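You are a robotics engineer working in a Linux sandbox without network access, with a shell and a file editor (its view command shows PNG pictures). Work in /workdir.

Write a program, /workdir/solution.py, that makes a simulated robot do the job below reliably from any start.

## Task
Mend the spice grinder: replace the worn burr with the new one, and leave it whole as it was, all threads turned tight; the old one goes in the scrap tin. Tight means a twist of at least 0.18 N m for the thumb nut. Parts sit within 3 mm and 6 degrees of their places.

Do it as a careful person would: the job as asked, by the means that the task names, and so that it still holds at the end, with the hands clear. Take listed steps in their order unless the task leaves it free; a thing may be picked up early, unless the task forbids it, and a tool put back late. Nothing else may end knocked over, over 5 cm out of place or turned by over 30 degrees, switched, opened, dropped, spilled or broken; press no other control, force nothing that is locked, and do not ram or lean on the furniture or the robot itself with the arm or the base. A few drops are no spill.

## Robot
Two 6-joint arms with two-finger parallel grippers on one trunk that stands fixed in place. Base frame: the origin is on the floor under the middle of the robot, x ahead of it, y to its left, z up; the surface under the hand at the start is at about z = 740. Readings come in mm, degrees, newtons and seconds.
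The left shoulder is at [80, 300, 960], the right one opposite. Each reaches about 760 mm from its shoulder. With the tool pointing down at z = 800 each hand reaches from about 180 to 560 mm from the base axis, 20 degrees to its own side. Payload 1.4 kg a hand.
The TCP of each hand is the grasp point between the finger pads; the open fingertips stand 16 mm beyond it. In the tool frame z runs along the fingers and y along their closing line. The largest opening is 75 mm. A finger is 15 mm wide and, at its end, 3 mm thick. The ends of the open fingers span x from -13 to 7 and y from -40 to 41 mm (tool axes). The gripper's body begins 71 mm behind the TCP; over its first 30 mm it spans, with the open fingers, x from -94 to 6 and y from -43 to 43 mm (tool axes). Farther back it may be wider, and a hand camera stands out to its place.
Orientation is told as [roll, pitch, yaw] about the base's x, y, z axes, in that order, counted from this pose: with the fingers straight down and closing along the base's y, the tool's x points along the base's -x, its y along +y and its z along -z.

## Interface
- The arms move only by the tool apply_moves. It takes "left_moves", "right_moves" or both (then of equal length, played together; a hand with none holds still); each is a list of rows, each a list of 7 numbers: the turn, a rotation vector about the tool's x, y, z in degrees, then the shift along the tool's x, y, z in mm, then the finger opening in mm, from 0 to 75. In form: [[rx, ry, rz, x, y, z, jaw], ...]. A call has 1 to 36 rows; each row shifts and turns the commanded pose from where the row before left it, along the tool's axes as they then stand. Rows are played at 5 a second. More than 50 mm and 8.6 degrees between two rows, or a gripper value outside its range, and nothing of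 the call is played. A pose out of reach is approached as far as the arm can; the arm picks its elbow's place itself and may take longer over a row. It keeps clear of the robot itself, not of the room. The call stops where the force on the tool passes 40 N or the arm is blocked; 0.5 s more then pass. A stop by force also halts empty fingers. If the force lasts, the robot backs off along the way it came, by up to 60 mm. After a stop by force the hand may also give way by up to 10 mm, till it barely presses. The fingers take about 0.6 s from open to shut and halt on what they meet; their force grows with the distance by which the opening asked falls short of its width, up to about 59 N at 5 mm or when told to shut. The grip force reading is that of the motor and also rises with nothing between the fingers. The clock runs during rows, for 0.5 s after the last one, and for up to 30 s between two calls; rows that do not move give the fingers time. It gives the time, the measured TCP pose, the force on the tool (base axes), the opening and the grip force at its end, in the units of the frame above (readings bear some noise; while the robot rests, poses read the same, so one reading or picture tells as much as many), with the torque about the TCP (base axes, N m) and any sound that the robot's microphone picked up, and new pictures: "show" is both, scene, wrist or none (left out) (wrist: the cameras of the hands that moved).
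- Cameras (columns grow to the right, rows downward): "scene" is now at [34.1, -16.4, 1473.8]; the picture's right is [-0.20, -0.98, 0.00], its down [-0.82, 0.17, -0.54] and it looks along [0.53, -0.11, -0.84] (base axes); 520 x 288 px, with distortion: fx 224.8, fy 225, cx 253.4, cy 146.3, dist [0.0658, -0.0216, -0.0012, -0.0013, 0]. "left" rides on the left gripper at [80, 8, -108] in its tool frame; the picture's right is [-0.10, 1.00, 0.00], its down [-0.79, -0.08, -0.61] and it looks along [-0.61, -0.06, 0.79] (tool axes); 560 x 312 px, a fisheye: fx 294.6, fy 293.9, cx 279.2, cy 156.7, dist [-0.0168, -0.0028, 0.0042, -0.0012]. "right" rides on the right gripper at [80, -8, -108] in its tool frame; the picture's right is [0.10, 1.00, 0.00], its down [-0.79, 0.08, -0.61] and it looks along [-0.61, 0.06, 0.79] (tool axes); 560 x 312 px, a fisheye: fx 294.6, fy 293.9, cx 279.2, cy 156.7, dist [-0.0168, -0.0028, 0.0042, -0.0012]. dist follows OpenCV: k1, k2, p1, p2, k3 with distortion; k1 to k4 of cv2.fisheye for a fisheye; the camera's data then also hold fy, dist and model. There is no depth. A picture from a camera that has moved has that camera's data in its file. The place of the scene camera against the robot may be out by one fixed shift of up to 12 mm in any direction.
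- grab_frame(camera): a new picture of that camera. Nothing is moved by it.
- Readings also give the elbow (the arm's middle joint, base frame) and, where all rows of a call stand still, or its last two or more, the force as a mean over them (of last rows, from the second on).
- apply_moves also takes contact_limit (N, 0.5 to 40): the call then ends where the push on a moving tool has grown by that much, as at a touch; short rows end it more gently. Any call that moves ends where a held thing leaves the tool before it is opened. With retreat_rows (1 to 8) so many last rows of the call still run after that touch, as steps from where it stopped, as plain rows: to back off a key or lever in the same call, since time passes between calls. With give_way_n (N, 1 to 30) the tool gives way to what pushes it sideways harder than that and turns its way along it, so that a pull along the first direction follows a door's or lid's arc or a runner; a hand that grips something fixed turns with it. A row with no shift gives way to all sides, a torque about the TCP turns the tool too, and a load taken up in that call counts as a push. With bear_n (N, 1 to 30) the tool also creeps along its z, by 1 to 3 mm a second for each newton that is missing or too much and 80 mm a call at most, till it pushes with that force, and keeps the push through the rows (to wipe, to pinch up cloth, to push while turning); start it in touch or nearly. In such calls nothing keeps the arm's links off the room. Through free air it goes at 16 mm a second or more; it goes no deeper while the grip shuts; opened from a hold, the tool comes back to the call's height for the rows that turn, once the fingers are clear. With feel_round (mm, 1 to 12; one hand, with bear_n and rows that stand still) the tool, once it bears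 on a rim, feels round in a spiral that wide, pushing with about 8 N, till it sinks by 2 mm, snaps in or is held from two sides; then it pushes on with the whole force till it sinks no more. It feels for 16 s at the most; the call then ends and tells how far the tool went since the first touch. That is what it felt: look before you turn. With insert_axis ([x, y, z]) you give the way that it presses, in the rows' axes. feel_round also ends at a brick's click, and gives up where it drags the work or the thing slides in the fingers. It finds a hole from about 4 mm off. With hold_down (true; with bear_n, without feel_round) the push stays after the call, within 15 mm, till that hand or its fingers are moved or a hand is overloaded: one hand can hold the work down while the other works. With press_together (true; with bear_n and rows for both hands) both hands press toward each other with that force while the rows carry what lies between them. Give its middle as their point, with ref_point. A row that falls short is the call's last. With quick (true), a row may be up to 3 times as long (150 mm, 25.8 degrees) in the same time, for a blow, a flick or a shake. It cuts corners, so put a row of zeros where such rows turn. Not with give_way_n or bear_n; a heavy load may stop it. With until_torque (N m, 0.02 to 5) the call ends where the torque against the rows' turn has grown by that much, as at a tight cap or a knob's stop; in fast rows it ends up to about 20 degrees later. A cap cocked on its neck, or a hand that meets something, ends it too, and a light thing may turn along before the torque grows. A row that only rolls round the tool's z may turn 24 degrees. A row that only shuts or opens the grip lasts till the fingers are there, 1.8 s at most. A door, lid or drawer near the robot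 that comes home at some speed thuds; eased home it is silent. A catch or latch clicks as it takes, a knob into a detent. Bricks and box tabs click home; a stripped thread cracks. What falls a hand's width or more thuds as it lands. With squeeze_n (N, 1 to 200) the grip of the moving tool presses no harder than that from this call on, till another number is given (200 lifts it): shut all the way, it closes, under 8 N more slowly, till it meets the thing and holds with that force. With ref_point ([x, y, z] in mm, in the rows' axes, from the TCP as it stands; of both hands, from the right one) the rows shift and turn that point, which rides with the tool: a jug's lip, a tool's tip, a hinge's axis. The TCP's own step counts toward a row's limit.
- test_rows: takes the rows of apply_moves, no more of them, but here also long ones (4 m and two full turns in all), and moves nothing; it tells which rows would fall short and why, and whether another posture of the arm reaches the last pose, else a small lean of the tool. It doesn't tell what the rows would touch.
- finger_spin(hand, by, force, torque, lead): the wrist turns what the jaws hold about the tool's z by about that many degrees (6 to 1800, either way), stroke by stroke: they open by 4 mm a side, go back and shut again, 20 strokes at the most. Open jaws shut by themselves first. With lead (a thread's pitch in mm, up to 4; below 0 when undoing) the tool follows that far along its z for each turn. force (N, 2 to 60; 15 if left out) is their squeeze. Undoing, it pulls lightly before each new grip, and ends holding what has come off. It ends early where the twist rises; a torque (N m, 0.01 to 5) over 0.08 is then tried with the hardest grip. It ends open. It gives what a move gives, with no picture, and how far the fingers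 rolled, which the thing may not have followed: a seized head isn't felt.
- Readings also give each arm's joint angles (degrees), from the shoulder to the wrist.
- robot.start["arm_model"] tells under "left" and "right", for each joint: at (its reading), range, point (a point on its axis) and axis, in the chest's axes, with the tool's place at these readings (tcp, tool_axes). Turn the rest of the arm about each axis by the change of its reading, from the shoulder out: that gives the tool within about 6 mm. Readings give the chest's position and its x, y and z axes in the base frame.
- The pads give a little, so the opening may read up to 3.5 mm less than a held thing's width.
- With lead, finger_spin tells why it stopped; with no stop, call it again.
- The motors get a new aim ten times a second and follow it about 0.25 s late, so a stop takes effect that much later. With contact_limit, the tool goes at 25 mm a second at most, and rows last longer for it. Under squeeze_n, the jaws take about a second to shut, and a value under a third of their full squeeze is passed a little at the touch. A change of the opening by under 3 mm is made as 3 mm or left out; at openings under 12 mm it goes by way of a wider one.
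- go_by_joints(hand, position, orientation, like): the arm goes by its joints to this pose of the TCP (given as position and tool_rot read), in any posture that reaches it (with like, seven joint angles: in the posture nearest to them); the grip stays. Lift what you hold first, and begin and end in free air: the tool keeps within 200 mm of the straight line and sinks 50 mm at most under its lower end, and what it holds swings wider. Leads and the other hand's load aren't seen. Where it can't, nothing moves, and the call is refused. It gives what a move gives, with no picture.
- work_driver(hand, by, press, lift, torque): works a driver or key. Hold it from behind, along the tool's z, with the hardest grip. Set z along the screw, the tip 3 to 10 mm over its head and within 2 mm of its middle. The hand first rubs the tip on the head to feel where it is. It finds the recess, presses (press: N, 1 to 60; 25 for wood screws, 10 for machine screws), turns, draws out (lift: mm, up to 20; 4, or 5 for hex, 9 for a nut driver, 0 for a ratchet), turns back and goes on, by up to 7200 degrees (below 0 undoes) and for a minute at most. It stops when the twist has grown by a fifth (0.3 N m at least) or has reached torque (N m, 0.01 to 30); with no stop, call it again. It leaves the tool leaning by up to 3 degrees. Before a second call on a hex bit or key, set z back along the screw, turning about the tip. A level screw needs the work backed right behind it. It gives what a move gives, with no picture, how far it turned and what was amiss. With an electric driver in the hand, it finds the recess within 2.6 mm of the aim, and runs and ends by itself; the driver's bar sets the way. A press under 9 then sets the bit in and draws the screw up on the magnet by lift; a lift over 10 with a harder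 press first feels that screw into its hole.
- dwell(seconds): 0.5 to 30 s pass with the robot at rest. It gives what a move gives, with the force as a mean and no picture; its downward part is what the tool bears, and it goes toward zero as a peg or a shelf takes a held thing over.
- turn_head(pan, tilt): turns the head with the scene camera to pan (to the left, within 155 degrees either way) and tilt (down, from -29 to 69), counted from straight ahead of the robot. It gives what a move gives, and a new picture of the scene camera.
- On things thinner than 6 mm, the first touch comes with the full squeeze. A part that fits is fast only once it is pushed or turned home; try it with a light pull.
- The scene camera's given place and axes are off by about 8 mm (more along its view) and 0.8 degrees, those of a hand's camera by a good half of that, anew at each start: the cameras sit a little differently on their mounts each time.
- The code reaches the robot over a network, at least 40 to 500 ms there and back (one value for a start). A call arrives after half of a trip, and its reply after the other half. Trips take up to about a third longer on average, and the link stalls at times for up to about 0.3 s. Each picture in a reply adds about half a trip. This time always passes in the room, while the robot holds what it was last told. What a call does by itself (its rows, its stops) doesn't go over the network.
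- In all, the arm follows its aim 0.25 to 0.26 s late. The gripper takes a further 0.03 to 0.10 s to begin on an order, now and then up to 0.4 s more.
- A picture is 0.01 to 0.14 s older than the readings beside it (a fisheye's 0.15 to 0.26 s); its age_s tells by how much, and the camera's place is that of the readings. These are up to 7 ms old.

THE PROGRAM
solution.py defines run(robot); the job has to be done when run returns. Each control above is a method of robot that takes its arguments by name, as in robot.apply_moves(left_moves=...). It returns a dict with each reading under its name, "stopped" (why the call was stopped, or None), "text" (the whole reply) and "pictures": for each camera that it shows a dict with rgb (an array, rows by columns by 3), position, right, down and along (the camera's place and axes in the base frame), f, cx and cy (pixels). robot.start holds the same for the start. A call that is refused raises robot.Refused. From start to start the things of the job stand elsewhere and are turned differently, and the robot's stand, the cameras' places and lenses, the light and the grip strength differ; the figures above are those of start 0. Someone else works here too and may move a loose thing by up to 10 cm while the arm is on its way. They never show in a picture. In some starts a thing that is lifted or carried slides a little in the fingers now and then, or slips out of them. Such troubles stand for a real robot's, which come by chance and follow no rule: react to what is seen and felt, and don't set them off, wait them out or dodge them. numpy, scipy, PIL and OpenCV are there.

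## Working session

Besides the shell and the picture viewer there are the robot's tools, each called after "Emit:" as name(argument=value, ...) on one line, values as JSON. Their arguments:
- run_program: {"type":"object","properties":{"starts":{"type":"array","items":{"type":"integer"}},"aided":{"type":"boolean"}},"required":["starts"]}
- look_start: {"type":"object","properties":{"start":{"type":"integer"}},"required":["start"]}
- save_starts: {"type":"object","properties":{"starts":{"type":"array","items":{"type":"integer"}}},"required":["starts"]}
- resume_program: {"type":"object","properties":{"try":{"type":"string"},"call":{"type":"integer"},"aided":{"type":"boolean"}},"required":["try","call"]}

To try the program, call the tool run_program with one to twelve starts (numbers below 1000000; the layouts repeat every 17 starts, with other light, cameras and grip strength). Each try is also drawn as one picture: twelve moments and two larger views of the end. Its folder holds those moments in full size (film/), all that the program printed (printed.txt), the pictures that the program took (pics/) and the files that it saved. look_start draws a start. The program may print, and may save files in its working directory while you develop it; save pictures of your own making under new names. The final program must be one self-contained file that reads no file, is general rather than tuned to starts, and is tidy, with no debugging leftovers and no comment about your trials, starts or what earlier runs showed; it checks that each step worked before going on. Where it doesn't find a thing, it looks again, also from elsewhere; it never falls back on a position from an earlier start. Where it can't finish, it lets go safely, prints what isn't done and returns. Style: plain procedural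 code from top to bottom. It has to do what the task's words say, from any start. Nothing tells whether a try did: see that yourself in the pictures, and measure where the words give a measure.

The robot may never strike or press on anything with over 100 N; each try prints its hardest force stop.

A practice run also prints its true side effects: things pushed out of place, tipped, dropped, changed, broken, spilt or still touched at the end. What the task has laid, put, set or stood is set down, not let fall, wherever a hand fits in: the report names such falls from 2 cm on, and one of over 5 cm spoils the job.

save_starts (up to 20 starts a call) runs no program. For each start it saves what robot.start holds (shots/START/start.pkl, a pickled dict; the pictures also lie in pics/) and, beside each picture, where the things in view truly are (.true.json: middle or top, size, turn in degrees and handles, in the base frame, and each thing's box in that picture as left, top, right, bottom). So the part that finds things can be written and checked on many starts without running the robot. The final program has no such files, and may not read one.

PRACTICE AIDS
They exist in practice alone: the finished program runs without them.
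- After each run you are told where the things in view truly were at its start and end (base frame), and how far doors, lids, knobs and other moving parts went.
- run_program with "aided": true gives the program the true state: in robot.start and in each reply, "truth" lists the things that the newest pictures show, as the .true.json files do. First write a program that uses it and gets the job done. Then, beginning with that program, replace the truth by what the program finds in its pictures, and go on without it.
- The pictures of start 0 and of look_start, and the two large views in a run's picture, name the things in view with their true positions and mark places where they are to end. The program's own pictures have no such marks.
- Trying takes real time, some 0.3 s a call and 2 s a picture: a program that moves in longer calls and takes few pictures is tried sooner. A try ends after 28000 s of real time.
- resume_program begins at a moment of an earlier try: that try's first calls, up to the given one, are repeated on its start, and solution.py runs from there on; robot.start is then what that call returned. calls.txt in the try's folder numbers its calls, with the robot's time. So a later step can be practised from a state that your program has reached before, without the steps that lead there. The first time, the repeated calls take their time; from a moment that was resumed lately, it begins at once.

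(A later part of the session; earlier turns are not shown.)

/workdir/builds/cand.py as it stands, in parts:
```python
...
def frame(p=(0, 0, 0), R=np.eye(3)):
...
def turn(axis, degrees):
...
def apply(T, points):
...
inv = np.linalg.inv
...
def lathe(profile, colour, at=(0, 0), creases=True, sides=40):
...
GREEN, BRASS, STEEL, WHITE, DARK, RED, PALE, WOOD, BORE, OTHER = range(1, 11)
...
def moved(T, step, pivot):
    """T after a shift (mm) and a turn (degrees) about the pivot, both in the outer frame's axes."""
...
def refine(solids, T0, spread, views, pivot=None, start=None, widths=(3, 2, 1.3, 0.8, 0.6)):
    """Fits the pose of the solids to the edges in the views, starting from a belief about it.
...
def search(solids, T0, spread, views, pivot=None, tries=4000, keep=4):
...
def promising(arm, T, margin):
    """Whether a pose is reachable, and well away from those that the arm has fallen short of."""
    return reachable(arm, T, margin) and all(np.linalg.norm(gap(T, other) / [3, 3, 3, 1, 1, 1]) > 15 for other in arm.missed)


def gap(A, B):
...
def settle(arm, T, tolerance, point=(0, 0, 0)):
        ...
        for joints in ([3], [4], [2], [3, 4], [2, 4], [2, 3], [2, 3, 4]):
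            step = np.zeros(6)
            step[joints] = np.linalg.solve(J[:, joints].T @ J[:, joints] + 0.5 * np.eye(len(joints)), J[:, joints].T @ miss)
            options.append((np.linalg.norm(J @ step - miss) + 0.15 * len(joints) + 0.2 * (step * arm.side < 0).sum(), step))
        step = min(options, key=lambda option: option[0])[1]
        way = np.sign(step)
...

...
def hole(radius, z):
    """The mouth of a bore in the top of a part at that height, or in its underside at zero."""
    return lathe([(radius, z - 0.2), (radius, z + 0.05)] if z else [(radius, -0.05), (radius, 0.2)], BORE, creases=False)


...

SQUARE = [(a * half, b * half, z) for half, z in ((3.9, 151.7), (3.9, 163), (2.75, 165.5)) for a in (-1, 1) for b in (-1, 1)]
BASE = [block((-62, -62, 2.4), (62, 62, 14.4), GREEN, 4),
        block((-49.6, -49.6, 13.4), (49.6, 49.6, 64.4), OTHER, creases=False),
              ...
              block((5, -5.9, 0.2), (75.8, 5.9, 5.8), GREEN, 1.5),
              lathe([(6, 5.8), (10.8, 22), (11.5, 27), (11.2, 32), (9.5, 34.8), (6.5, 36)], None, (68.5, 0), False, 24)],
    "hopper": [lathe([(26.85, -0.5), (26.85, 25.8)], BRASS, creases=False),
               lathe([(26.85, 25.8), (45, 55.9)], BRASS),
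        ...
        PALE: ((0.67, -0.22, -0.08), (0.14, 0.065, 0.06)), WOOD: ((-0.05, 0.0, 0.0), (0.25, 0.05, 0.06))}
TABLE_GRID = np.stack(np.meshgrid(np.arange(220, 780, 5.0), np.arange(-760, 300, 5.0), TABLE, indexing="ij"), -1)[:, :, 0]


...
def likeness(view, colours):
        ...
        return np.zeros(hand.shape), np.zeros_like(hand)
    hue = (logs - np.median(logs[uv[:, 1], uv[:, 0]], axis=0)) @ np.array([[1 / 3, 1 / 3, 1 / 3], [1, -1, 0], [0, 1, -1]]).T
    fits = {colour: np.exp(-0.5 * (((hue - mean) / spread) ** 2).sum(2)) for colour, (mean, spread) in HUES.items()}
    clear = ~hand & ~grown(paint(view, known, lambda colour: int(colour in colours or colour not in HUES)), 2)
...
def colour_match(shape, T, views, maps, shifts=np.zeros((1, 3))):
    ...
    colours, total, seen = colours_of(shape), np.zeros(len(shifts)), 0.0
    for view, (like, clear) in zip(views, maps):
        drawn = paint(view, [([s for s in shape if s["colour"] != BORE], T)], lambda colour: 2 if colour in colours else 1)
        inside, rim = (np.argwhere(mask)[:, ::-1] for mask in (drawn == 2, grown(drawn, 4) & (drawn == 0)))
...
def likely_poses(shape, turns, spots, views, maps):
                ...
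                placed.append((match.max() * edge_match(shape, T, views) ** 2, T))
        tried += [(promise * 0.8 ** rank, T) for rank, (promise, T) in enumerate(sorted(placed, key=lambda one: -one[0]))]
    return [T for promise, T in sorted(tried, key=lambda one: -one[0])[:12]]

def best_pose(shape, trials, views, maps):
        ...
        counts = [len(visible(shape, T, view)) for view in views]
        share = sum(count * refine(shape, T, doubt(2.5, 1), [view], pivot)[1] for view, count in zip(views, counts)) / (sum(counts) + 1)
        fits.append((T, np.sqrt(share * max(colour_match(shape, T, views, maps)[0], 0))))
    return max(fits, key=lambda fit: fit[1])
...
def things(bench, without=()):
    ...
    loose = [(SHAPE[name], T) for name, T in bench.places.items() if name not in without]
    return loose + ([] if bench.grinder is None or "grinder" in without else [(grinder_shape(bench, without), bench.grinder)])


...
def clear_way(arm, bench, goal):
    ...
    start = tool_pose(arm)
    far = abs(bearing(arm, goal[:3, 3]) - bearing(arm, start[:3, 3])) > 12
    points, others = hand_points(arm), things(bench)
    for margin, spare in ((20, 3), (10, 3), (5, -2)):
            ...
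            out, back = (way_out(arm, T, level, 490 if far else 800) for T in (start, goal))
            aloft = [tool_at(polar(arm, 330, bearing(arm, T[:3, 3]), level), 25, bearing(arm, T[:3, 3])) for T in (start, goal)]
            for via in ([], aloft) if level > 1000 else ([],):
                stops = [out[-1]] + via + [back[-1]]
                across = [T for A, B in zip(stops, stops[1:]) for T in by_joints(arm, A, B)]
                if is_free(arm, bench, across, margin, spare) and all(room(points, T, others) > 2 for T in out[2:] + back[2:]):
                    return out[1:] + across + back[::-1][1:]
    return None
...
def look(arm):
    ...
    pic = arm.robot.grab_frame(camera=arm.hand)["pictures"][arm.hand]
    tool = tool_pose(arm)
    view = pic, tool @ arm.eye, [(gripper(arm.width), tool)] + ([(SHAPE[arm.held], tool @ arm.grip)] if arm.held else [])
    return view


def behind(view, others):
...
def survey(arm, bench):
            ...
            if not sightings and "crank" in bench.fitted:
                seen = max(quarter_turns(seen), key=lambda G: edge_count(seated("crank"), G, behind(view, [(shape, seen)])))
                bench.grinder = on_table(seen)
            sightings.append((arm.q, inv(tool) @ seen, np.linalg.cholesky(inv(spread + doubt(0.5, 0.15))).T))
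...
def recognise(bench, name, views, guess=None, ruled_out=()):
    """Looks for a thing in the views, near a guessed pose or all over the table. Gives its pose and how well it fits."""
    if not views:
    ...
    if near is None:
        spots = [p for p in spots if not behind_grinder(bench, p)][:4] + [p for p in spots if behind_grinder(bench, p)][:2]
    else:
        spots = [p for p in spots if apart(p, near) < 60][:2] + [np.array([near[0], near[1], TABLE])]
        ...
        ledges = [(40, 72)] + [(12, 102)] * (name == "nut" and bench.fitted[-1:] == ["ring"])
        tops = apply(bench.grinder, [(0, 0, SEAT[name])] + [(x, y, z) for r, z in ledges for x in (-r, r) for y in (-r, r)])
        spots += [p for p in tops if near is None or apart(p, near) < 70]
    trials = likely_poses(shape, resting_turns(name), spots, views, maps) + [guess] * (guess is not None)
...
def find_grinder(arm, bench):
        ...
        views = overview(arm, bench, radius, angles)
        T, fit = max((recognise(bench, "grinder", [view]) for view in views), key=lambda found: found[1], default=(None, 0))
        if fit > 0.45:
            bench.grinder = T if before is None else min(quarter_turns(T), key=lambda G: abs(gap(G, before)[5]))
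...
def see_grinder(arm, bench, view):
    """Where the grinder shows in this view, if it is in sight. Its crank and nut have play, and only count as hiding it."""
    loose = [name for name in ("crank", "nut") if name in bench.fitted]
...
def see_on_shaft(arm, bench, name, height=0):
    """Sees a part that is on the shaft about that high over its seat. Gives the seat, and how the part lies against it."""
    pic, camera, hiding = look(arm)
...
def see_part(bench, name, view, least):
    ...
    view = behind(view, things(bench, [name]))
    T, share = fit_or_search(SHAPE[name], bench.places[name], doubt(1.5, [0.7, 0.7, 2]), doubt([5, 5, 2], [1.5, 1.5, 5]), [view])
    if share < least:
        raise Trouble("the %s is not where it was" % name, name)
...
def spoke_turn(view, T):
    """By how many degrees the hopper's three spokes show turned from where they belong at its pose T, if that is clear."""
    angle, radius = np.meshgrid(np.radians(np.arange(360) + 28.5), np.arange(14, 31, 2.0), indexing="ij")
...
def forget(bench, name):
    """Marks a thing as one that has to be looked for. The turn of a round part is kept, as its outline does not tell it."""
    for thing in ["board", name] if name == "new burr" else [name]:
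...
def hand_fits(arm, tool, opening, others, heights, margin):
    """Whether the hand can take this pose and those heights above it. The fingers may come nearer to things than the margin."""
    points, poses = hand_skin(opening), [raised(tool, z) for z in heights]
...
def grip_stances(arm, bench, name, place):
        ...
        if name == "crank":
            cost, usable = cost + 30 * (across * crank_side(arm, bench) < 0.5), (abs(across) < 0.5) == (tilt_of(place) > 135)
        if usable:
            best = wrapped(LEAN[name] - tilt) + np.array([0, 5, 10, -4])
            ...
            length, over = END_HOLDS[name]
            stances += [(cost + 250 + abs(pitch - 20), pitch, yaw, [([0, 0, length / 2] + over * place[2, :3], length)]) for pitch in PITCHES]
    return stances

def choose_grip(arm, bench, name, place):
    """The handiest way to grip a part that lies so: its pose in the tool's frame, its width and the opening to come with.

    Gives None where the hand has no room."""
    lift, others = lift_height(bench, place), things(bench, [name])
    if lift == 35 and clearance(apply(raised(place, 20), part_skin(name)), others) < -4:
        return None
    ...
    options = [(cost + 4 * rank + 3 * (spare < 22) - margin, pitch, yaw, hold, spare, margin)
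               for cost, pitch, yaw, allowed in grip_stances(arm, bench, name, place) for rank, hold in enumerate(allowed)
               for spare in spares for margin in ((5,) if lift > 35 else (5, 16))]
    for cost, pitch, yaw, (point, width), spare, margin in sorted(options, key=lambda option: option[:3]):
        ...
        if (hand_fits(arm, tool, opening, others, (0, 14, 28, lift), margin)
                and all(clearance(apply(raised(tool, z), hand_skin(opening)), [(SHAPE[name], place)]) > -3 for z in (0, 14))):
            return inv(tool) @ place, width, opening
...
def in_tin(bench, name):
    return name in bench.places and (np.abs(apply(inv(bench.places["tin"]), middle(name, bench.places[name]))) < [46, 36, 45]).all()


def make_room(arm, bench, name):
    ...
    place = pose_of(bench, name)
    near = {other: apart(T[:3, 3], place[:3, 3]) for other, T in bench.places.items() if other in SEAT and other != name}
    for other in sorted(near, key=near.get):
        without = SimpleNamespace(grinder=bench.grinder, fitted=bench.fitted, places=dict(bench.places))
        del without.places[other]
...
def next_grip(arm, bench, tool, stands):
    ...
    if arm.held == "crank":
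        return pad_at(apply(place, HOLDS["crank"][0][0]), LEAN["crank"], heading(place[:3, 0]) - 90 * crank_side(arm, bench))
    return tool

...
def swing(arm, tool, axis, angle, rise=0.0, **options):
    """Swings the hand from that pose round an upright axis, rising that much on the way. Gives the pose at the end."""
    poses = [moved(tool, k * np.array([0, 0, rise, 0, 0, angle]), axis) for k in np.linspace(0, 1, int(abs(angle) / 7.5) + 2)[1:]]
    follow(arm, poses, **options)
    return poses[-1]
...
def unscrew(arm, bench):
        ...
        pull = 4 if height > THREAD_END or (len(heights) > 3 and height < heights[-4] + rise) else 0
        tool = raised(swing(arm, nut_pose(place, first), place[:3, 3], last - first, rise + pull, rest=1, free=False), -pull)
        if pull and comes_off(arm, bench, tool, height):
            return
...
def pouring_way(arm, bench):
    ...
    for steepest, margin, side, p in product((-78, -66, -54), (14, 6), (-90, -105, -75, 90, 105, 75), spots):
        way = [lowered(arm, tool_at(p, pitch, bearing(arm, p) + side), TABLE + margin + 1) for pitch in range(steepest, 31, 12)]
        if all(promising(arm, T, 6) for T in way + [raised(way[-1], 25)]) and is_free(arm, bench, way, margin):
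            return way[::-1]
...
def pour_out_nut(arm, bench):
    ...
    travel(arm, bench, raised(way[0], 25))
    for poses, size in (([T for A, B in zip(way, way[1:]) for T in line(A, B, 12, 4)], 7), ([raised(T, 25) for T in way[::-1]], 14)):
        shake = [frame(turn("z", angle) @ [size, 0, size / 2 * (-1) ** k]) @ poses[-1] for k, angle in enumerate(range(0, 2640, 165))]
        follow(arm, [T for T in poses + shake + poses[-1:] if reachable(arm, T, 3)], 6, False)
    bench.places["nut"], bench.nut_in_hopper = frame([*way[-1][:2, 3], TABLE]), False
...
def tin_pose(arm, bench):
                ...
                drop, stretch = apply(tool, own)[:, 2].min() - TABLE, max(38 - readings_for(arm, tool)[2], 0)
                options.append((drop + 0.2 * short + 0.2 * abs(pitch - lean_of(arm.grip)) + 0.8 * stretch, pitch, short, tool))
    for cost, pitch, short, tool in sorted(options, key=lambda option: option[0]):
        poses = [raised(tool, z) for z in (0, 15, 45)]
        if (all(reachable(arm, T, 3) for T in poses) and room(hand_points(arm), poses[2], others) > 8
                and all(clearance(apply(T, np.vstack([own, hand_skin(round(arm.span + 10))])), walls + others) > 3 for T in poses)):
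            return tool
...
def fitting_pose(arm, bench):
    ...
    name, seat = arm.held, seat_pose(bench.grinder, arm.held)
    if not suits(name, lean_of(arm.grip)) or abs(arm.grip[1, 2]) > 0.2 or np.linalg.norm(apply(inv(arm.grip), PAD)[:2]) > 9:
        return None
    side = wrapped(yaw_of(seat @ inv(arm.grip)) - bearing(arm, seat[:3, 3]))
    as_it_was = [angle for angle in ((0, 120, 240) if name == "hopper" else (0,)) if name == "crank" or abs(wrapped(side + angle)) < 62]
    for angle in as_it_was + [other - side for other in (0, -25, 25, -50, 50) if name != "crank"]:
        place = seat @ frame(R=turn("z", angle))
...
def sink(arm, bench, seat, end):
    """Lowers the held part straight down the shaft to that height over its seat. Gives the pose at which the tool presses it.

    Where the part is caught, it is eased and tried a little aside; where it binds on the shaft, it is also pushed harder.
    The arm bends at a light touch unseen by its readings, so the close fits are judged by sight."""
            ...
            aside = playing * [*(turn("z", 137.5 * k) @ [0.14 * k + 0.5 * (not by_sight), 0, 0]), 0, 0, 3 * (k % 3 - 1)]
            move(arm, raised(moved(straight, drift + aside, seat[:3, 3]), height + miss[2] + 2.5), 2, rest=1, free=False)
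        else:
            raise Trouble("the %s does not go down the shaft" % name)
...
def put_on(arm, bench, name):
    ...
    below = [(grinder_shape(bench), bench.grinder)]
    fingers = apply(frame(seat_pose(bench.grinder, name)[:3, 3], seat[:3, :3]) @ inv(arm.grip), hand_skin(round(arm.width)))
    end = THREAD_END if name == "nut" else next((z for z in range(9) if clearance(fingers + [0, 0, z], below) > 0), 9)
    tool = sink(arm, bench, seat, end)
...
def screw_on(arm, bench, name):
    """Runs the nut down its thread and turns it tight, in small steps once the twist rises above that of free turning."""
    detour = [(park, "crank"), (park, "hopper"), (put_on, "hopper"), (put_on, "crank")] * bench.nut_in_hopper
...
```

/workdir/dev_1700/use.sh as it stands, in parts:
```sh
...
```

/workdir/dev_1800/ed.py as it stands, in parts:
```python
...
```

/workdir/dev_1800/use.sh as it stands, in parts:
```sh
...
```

```bash
cd /workdir; rm -rf dev_1830; mkdir dev_1830; cp dev/*.py dev/head.txt dev_1830/; cd dev; cat > e_tmp.py <<'EOF'
from ed import sub
sub('arm.py','''    return reachable(arm, T, margin) and all(np.linalg.norm(gap(T, other) / [3, 3, 3, 1, 1, 1]) > 15 for other in arm.missed)
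''','''    away = all(np.linalg.norm(gap(T, other) / [3, 3, 3, 1, 1, 1]) > 15 for other in arm.missed)
    return away and reachable(arm, T, margin)
''')
sub('arm.py','''            step = np.zeros(6)
            step[joints] = np.linalg.solve(J[:, joints].T @ J[:, joints] + 0.5 * np.eye(len(joints)), J[:, joints].T @ miss)
            options.append((np.linalg.norm(J @ step - miss) + 0.15 * len(joints) + 0.2 * (step * arm.side < 0).sum(), step))
''','''            step, used = np.zeros(6), J[:, joints]
            step[joints] = np.linalg.solve(used.T @ used + 0.5 * np.eye(len(joints)), used.T @ miss)
            reversals = (step * arm.side < 0).sum()
            options.append((np.linalg.norm(J @ step - miss) + 0.15 * len(joints) + 0.2 * reversals, step))
''')
sub('parts.py','''    return lathe([(radius, z - 0.2), (radius, z + 0.05)] if z else [(radius, -0.05), (radius, 0.2)], BORE, creases=False)
''','''    low, high = (z - 0.2, z + 0.05) if z else (-0.05, 0.2)
    return lathe([(radius, low), (radius, high)], BORE, creases=False)
''')
sub('parts.py','''((3.9, 151.7), (3.9, 163), (2.75, 165.5)) for a in''','''((3.9, 151.7), (3.9, 163), (2.75, 165.5))
          for a in''')
sub('parts.py','''(9.5, 34.8), (6.5, 36)], None, (68.5, 0), False, 24)],''','''(9.5, 34.8), (6.5, 36)],
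                    None, (68.5, 0), False, 24)],''')
sub('find.py','''TABLE_GRID = np.stack(np.meshgrid(np.arange(220, 780, 5.0), np.arange(-760, 300, 5.0), TABLE, indexing="ij"), -1)[:, :, 0]
''','''TABLE_GRID = np.array([[(x, y, TABLE) for y in range(-760, 300, 5)] for x in range(220, 780, 5)])
''')
sub('find.py','''    hue = (logs - np.median(logs[uv[:, 1], uv[:, 0]], axis=0)) @ np.array([[1 / 3, 1 / 3, 1 / 3], [1, -1, 0], [0, 1, -1]]).T
''','''    table = np.median(logs[uv[:, 1], uv[:, 0]], axis=0)
    hue = (logs - table) @ np.array([[1 / 3, 1 / 3, 1 / 3], [1, -1, 0], [0, 1, -1]]).T
''')
sub('find.py','''    for view, (like, clear) in zip(views, maps):
        drawn = paint(view, [([s for s in shape if s["colour"] != BORE], T)], lambda''','''    body = [s for s in shape if s["colour"] != BORE]
    for view, (like, clear) in zip(views, maps):
        drawn = paint(view, [(body, T)], lambda''')
sub('find.py','''        tried += [(promise * 0.8 ** rank, T) for rank, (promise, T) in enumerate(sorted(placed, key=lambda one: -one[0]))]
''','''        placed.sort(key=lambda one: -one[0])
        tried += [(promise * 0.8 ** rank, T) for rank, (promise, T) in enumerate(placed)]
''')
sub('find.py','''        share = sum(count * refine(shape, T, doubt(2.5, 1), [view], pivot)[1] for view, count in zip(views, counts)) / (sum(counts) + 1)
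''','''        shares = [refine(shape, T, doubt(2.5, 1), [view], pivot)[1] for view in views]
        share = np.dot(counts, shares) / (sum(counts) + 1)
''')
sub('way.py','''    return loose + ([] if bench.grinder is None or "grinder" in without else [(grinder_shape(bench, without), bench.grinder)])
''','''    if bench.grinder is None or "grinder" in without:
        return loose
    return loose + [(grinder_shape(bench, without), bench.grinder)]
''')
sub('way.py','''    far = abs(bearing(arm, goal[:3, 3]) - bearing(arm, start[:3, 3])) > 12
''','''    angles = [bearing(arm, T[:3, 3]) for T in (start, goal)]
    far = abs(angles[1] - angles[0]) > 12
''')
sub('way.py','''            aloft = [tool_at(polar(arm, 330, bearing(arm, T[:3, 3]), level), 25, bearing(arm, T[:3, 3])) for T in (start, goal)]
''','''            aloft = [tool_at(polar(arm, 330, angle, level), 25, angle) for angle in angles]
''')
sub('way.py','''                if is_free(arm, bench, across, margin, spare) and all(room(points, T, others) > 2 for T in out[2:] + back[2:]):
''','''                if (is_free(arm, bench, across, margin, spare)
                        and all(room(points, T, others) > 2 for T in out[2:] + back[2:])):
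''')
sub('see.py','''    view = pic, tool @ arm.eye, [(gripper(arm.width), tool)] + ([(SHAPE[arm.held], tool @ arm.grip)] if arm.held else [])
    dbg.keep(arm, view)
    return view
''','''    hiding = [(gripper(arm.width), tool)] + ([(SHAPE[arm.held], tool @ arm.grip)] if arm.held else [])
    dbg.keep(arm, (pic, tool @ arm.eye, hiding))
    return pic, tool @ arm.eye, hiding
''')
sub('see.py','''            tool = tool_pose(arm)
            seen, share, spread = search(shape, bench.grinder, doubt(4, 1.5) if sightings else doubt(12, 3.5), [view], tool[:3, 3])
''','''            tool, belief = tool_pose(arm), doubt(4, 1.5) if sightings else doubt(12, 3.5)
            seen, share, spread = search(shape, bench.grinder, belief, [view], tool[:3, 3])
''')
sub('see.py','''                seen = max(quarter_turns(seen), key=lambda G: edge_count(seated("crank"), G, behind(view, [(shape, seen)])))
''','''                past_base = behind(view, [(shape, seen)])
                seen = max(quarter_turns(seen), key=lambda G: edge_count(seated("crank"), G, past_base))
''')
sub('see.py','''Looks for a thing in the views, near a guessed pose or all over the table. Gives its pose and how well it fits.''','''Looks for a thing in the views, near a guess or all over the table. Gives its pose and how well it fits.''')
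sub('see.py','''        spots = [p for p in spots if not behind_grinder(bench, p)][:4] + [p for p in spots if behind_grinder(bench, p)][:2]
''','''        far_back = [p for p in spots if behind_grinder(bench, p)]
        spots = [p for p in spots if not behind_grinder(bench, p)][:4] + far_back[:2]
''')
sub('see.py','''        tops = apply(bench.grinder, [(0, 0, SEAT[name])] + [(x, y, z) for r, z in ledges for x in (-r, r) for y in (-r, r)])
        spots += [p for p in tops if''','''        tops = [(0, 0, SEAT[name])] + [(x, y, z) for r, z in ledges for x in (-r, r) for y in (-r, r)]
        spots += [p for p in apply(bench.grinder, tops) if''')
sub('see.py','''        T, fit = max((recognise(bench, "grinder", [view]) for view in views), key=lambda found: found[1], default=(None, 0))
''','''        found = [recognise(bench, "grinder", [view]) for view in views]
        T, fit = max(found, key=lambda one: one[1], default=(None, 0))
''')
sub('see.py','''Where the grinder shows in this view, if it is in sight. Its crank and nut have play, and only count as hiding it.''','''Where the grinder shows in this view, if it is in sight. Crank and nut have play, and only count as hiding it.''')
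sub('see.py','''Sees a part that is on the shaft about that high over its seat. Gives the seat, and how the part lies against it.''','''Sees a part on the shaft, about that high over its seat. Gives the seat, and how the part lies against it.''')
sub('see.py','''    T, share = fit_or_search(SHAPE[name], bench.places[name], doubt(1.5, [0.7, 0.7, 2]), doubt([5, 5, 2], [1.5, 1.5, 5]), [view])
''','''    near, far = doubt(1.5, [0.7, 0.7, 2]), doubt([5, 5, 2], [1.5, 1.5, 5])
    T, share = fit_or_search(SHAPE[name], bench.places[name], near, far, [view])
''')
sub('see.py','''By how many degrees the hopper's three spokes show turned from where they belong at its pose T, if that is clear.''','''By how many degrees the hopper's three spokes show turned against its pose T, if that is clear.''')
sub('hand.py','''Marks a thing as one that has to be looked for. The turn of a round part is kept, as its outline does not tell it.''','''Marks a thing as one to be looked for. The turn of a round part is kept, as its outline does not tell it.''')
sub('hand.py','''Whether the hand can take this pose and those heights above it. The fingers may come nearer to things than the margin.''','''Whether the hand can take this pose and those heights above it. Only its body has to keep the margin.''')
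sub('hand.py','''            cost, usable = cost + 30 * (across * crank_side(arm, bench) < 0.5), (abs(across) < 0.5) == (tilt_of(place) > 135)
''','''            cost += 30 * (across * crank_side(arm, bench) < 0.5)
            usable = (abs(across) < 0.5) == (tilt_of(place) > 135)
''')
sub('hand.py','''            stances += [(cost + 250 + abs(pitch - 20), pitch, yaw, [([0, 0, length / 2] + over * place[2, :3], length)]) for pitch in PITCHES]
''','''            hold = [0, 0, length / 2] + over * place[2, :3], length
            stances += [(cost + 250 + abs(pitch - 20), pitch, yaw, [hold]) for pitch in PITCHES]
''')
sub('hand.py','''The handiest way to grip a part that lies so: its pose in the tool's frame, its width and the opening to come with.''','''The handiest grip of a part that lies so: its pose in the tool's frame, its width and the opening to come with.''')
sub('hand.py','''in grip_stances(arm, bench, name, place) for rank, hold in enumerate(allowed)
               for spare in spares for margin''','''in grip_stances(arm, bench, name, place)
               for rank, hold in enumerate(allowed) for spare in spares for margin''')
sub('hand.py','''    lift, others = lift_height(bench, place), things(bench, [name])
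''','''    lift, others, itself = lift_height(bench, place), things(bench, [name]), [(SHAPE[name], place)]
''')
sub('hand.py','''hand_skin(opening)), [(SHAPE[name], place)]) > -3''','''hand_skin(opening)), itself) > -3''')
sub('hand.py','''    return name in bench.places and (np.abs(apply(inv(bench.places["tin"]), middle(name, bench.places[name]))) < [46, 36, 45]).all()
''','''    if name not in bench.places:
        return False
    return (np.abs(apply(inv(bench.places["tin"]), middle(name, bench.places[name]))) < [46, 36, 45]).all()
''')
sub('hand.py','''    near = {other: apart(T[:3, 3], place[:3, 3]) for other, T in bench.places.items() if other in SEAT and other != name}
    for other in sorted(near, key=near.get):
''','''    loose = [other for other in bench.places if other in SEAT and other != name]
    for other in sorted(loose, key=lambda part: apart(bench.places[part][:3, 3], place[:3, 3])):
''')
sub('hand.py','''        return pad_at(apply(place, HOLDS["crank"][0][0]), LEAN["crank"], heading(place[:3, 0]) - 90 * crank_side(arm, bench))
''','''        yaw = heading(place[:3, 0]) - 90 * crank_side(arm, bench)
        return pad_at(apply(place, HOLDS["crank"][0][0]), LEAN["crank"], yaw)
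''')
sub('job.py','''    poses = [moved(tool, k * np.array([0, 0, rise, 0, 0, angle]), axis) for k in np.linspace(0, 1, int(abs(angle) / 7.5) + 2)[1:]]
''','''    shares = np.linspace(0, 1, int(abs(angle) / 7.5) + 2)[1:]
    poses = [moved(tool, share * np.array([0, 0, rise, 0, 0, angle]), axis) for share in shares]
''')
sub('job.py','''        tool = raised(swing(arm, nut_pose(place, first), place[:3, 3], last - first, rise + pull, rest=1, free=False), -pull)
''','''        tool = swing(arm, nut_pose(place, first), place[:3, 3], last - first, rise + pull, rest=1, free=False)
        tool = raised(tool, -pull)
''')
sub('job.py','''        way = [lowered(arm, tool_at(p, pitch, bearing(arm, p) + side), TABLE + margin + 1) for pitch in range(steepest, 31, 12)]
''','''        yaw, level = bearing(arm, p) + side, TABLE + margin + 1
        way = [lowered(arm, tool_at(p, pitch, yaw), level) for pitch in range(steepest, 31, 12)]
''')
sub('job.py','''    for poses, size in (([T for A, B in zip(way, way[1:]) for T in line(A, B, 12, 4)], 7), ([raised(T, 25) for T in way[::-1]], 14)):
        shake = [frame(turn("z", angle) @ [size, 0, size / 2 * (-1) ** k]) @ poses[-1] for k, angle in enumerate(range(0, 2640, 165))]
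''','''    tipping = [T for A, B in zip(way, way[1:]) for T in line(A, B, 12, 4)]
    righting = [raised(T, 25) for T in way[::-1]]
    for poses, size in ((tipping, 7), (righting, 14)):
        shake = [frame(turn("z", 165 * k) @ [size, 0, size / 2 * (-1) ** k]) @ poses[-1] for k in range(16)]
''')
sub('job.py','''                options.append((drop + 0.2 * short + 0.2 * abs(pitch - lean_of(arm.grip)) + 0.8 * stretch, pitch, short, tool))
    for cost, pitch, short, tool in sorted(options, key=lambda option: option[0]):
''','''                options.append((drop + 0.2 * short + 0.2 * abs(pitch - lean_of(arm.grip)) + 0.8 * stretch, tool))
    points = np.vstack([own, hand_skin(round(arm.span + 10))])
    for cost, tool in sorted(options, key=lambda option: option[0]):
''')
sub('job.py','''all(clearance(apply(T, np.vstack([own, hand_skin(round(arm.span + 10))])), walls''','''all(clearance(apply(T, points), walls''')
sub('job.py','''    if not suits(name, lean_of(arm.grip)) or abs(arm.grip[1, 2]) > 0.2 or np.linalg.norm(apply(inv(arm.grip), PAD)[:2]) > 9:
''','''    off_axis = np.linalg.norm(apply(inv(arm.grip), PAD)[:2])
    if not suits(name, lean_of(arm.grip)) or abs(arm.grip[1, 2]) > 0.2 or off_axis > 9:
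''')
sub('job.py','''    as_it_was = [angle for angle in ((0, 120, 240) if name == "hopper" else (0,)) if name == "crank" or abs(wrapped(side + angle)) < 62]
''','''    alike = (0, 120, 240) if name == "hopper" else (0,)
    as_it_was = [angle for angle in alike if name == "crank" or abs(wrapped(side + angle)) < 62]
''')
sub('job.py','''Lowers the held part straight down the shaft to that height over its seat. Gives the pose at which the tool presses it.''','''Lowers the held part down the shaft to that height over its seat. Gives the pose at which the tool presses it.''')
sub('job.py','''Where the part is caught, it is eased and tried a little aside; where it binds on the shaft, it is also pushed harder.''','''Where the part is caught, it is eased and tried a little aside; where it binds, it is also pushed harder.''')
sub('job.py','''            move(arm, raised(moved(straight, drift + aside, seat[:3, 3]), height + miss[2] + 2.5), 2, rest=1, free=False)
''','''            eased = raised(moved(straight, drift + aside, seat[:3, 3]), height + miss[2] + 2.5)
            move(arm, eased, 2, rest=1, free=False)
''')
sub('job.py','''    fingers = apply(frame(seat_pose(bench.grinder, name)[:3, 3], seat[:3, :3]) @ inv(arm.grip), hand_skin(round(arm.width)))
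''','''    home = frame(seat_pose(bench.grinder, name)[:3, 3], seat[:3, :3])
    fingers = apply(home @ inv(arm.grip), hand_skin(round(arm.width)))
''')
sub('job.py','''Runs the nut down its thread and turns it tight, in small steps once the twist rises above that of free turning.''','''Runs the nut down its thread and turns it tight, in small steps once it turns harder than on the free thread.''')
EOF
python3 e_tmp.py; grep -n "log(" job.py | head -40; python3 build.py ../builds/cand.py; awk 'length>120{print FNR": "$0}' ../builds/cand.py
```

```text
95:            log("  pouring", way[0][:3, 3], steepest, margin, side)
147:            log("  tin", pitch, short, "drop %.1f" % (apply(tool, own)[:, 2].min() - TABLE - 4), tool[:3, 3], "elbow", readings_for(arm, tool)[2])
211:        log("  hover", miss)
240:            log("  sink", k, round(height, 1), miss, force(arm), drift, push)
392:            log("TROUBLE", arm.reply["t"], trouble.args)
1933 lines
```

```bash
cd /workdir/dev; python3 - <<'EOF'
from ed import sub
sub('job.py','log("  tin", pitch, short, "drop','log("  tin", "drop')
EOF
cat > cmp.py <<'EOF'
"""Dry run that prints a digest of all poses followed (to compare two versions)."""
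import sys,hashlib
sys.path.insert(0,sys.argv[1])
import dry
from dry import *
H=hashlib.md5();plain=dry.follow_
def rec(arm,poses,rest=3,free=True):
    for T in poses: H.update((np.round(T,2)+0.0).tobytes())
    plain(arm,poses,rest,free)
patch('follow',rec)
for s in map(int,sys.argv[2:]):
    t=time.time();arm,bench=setup(s,1);ok=go(arm,bench,STEPS[1:-1]+[(withdraw,'hand','')])
    print(job.__file__,s,ok,S.rows,H.hexdigest()[:8],round(time.time()-t),[l for l in OUT if 'FAIL' in l],flush=True)
EOF
cp cmp.py /tmp/cmp.py; cd /tmp; (OMP_NUM_THREADS=1 timeout 550 python3 cmp.py /workdir/dev_1830 0 3 7 > a.txt 2>&1 &  OMP_NUM_THREADS=1 timeout 550 python3 cmp.py /workdir/dev 0 3 7 > b.txt 2>&1; wait); cat a.txt b.txt
```

```text
/workdir/dev_1830/job.py 0 True 2355 54a9e289 4 []
/workdir/dev_1830/job.py 3 True 2381 c6dc1399 4 []
/workdir/dev_1830/job.py 7 True 2356 ed6406d7 5 []
/workdir/dev/job.py 0 True 2355 54a9e289 4 []
/workdir/dev/job.py 3 True 2381 c6dc1399 4 []
/workdir/dev/job.py 7 True 2356 ed6406d7 5 []
```

```bash
cd /tmp; L="1 2 4 5 6 8 9 10 11 12 13 14 15 16"; (OMP_NUM_THREADS=1 timeout 500 python3 cmp.py /workdir/dev_1830 $L > a.txt 2>&1 &  OMP_NUM_THREADS=1 timeout 500 python3 cmp.py /workdir/dev $L > b.txt 2>&1; wait); diff <(cut -d' ' -f2-5 a.txt) <(cut -d' ' -f2-5 b.txt) && cut -d' ' -f2- b.txt; cd /workdir/dev; cat c20.py; timeout 200 python3 c20.py 2>&1 | tail -8
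```

```text
1 True 2320 0057f2bd 5 []
2 True 2404 762eea88 4 []
4 True 2322 cda48021 4 []
5 True 2302 e32aaa84 4 []
6 True 2361 e92de8fa 5 []
8 True 2351 802978b0 3 []
9 True 2337 2e026761 5 []
10 True 2363 0e616a8f 4 []
11 True 2280 92a9425e 4 []
12 True 2364 d9a69f66 6 []
13 True 2325 7775a0e6 4 []
14 True 2299 206e039a 4 []
15 True 2392 5c90af7f 4 []
16 True 2361 707a8ab1 4 []
import pickle,sys
from job import *
import dbg
dbg.LOG=open('/dev/null','w');dbg.draws=lambda *a,**k:0
def views(run,ns):
    out=[]
    for n in ns:
        v=pickle.load(open('%s/v%03d.pkl'%(run,n),'rb'));out.append((v['pic'],v['C'],[(gripper(v['width']),v['tool'])]))
    return out
run='/workdir/runs/031_start202'
n,N,arm,(bench,)=pickle.load(open(run+'/cp_03_hopper.pkl','rb'))
bench.fitted.remove('hopper')
T,fit=recognise(bench,'hopper',views(run,range(61,65)));print(fit,T[:3,3])
T,fit=recognise(bench,'hopper',views(run,range(65,68)),T);print(fit,T[:3,3],middle('hopper',T))
bench.places['hopper']=T;print(choose_grip(arm,bench,'hopper',T) is not None)
0.7743200775308203 [ 527.99 -186.95  762.22]
0.7718441902265478 [ 527.62 -187.68  766.45] [ 556.87 -171.06  784.01]
True
```

```bash
cd /workdir/dev; cat dry2.py | head -70; sed -n 375,412p job.py
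```

```text
"""Geometric dry run of recoveries: a part lies anywhere near where it was carried. usage: dry2.py SEED layouts..."""
from dry import *
import dry,copy
NAMES=['nut','crank','hopper','ring','new burr']
def random_pose(r,arm,bench,name):
    a=bench.places[name][:3,3];b=bench.grinder[:3,3];others=things(bench,[name])
    while True:
        p=a+(b-a)*(r.uniform(0,.8) if r.random()<.4 else 0)+np.append(r.normal(size=2)*42,0)
        if name=='crank': R=turn('xy',CRANK_RESTS[r.integers(4)])
        else: R=turn('y',r.choice({'nut':[0,90,180],'ring':[0,90,180],'hopper':[0,72,72,153],'new burr':[0,118,90,180]}[name]))
        T=rest_at(name,turn('z',r.uniform(0,360))@R,p)
        if name=='new burr' and (np.abs(apply(inv(bench.places['board']),p)[:2])<[45,50]).all(): T=raised(T,10)
        if middle(name,T)[0]>275 and clearance(apply(T,part_skin(name)),others)>-0.5: return T
def case(seed,s,name,verbose=False):
    arm,bench=setup(s,seed)
    if (seed,s) not in CACHE:
        assert go(arm,bench,STEPS[:6]),OUT
        CACHE[seed,s]=copy.deepcopy((arm,bench))
    arm,bench=copy.deepcopy(CACHE[seed,s]);r=np.random.default_rng([seed,s,NAMES.index(name)]);OUT.clear();S.undo=False
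    T=bench.places[name]=random_pose(r,arm,bench,name);t=time.time();ok=False;why=''
    for attempt in range(4):
        try: job.put_on(arm,bench,name);ok=True;break
        except Trouble as e:
            OUT.append('  FAIL %s'%(e.args,))
            if why==e.args[0] and 'aside' not in why: break
            why=e.args[0]
    n=sum(l.split()[0]=='parking' for l in OUT)
    print('OK ' if ok else 'BAD',seed,s,name,middle(name,T).round(),'tilt %.0f dir %.0f'%(tilt_of(T),wrapped(heading(T[:3,0 if name=='crank' else 2])-bearing(arm,T[:3,3]))),'room %.0f'%clearance(apply(T,part_skin(name)),things(copy.deepcopy(CACHE[seed,s][1]),[name])),'regrips',n,why,'%.0fs'%(time.time()-t),flush=True)
    if verbose: print('\n'.join(l for l in OUT if l.split()[0] in('parking','choose','FAIL','FORGET')))
CACHE={}
if __name__=='__main__':
    seed=int(sys.argv[1]);names=[a.replace('_',' ') for a in sys.argv[2:] if not a.isdigit()]
    for s in [int(a) for a in sys.argv[2:] if a.isdigit()] or range(17):
        for name in names or NAMES: case(seed,s,name,bool(names))
def get_ready(arm, bench, name):
    rise(arm, bench, name)
    find_camera_mount(arm)
    bench.lost = ["grinder", "tin", "board", "new burr"]


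def persist(arm, bench, step, name):
    """Does a step. After a mishap it backs off, looks for what has gone astray and tries again."""
    for attempt in range(7):
        try:
            if attempt:
                back_off(arm, bench)
            find_lost(arm, bench)
            step(arm, bench, name)
            return True
        except Trouble as trouble:
            print("%s: %s" % (name, trouble.args[0]))
            log("TROUBLE", arm.reply["t"], trouble.args)
            for thing in trouble.args[1:]:
                forget(bench, thing)
        except (arm.robot.Refused, ArithmeticError, LookupError, TypeError, ValueError, cv2.error) as error:
            print("%s: %r" % (name, error))
            dbg.error()
    return False


STEPS = [(get_ready, "camera", "set up the hand's camera"),
         (park, "nut", "unscrew the nut"), (park, "crank", "take off the crank"),
         (park, "hopper", "take off the hopper"), (park, "ring", "take off the ring"),
         (scrap, "worn burr", "put the worn burr in the tin"), (put_on, "new burr", "fit the new burr"),
         (put_on, "ring", "fit the ring"), (put_on, "hopper", "fit the hopper"), (put_on, "crank", "fit the crank"),
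         (screw_on, "nut", "turn the nut tight"), (straighten, "crank", "set the crank straight")]


def withdraw(arm, bench, name):
    """Sets down what is still held, and draws the hand back."""
    if arm.held:
        set_down(arm, bench)
```

```bash
cd /workdir/dev; python3 - <<'EOF'
from ed import sub
import re
s=open('m2.py').read()
s=re.sub(r"PLAN=\{.*\}\n","PLAN={211:['01','08'],212:['02','10'],213:['03','07'],214:['04','09'],215:['05','10'],216:['03','09'],217:['02','07'],218:['05','08'],219:['04','06']}\n",s)
open('m2.py','w').write(s)
EOF
./use.sh m2; cat ../solution.py
```

```text
import sys
sys.path.insert(0,"/workdir/dev")
from m2 import run
```

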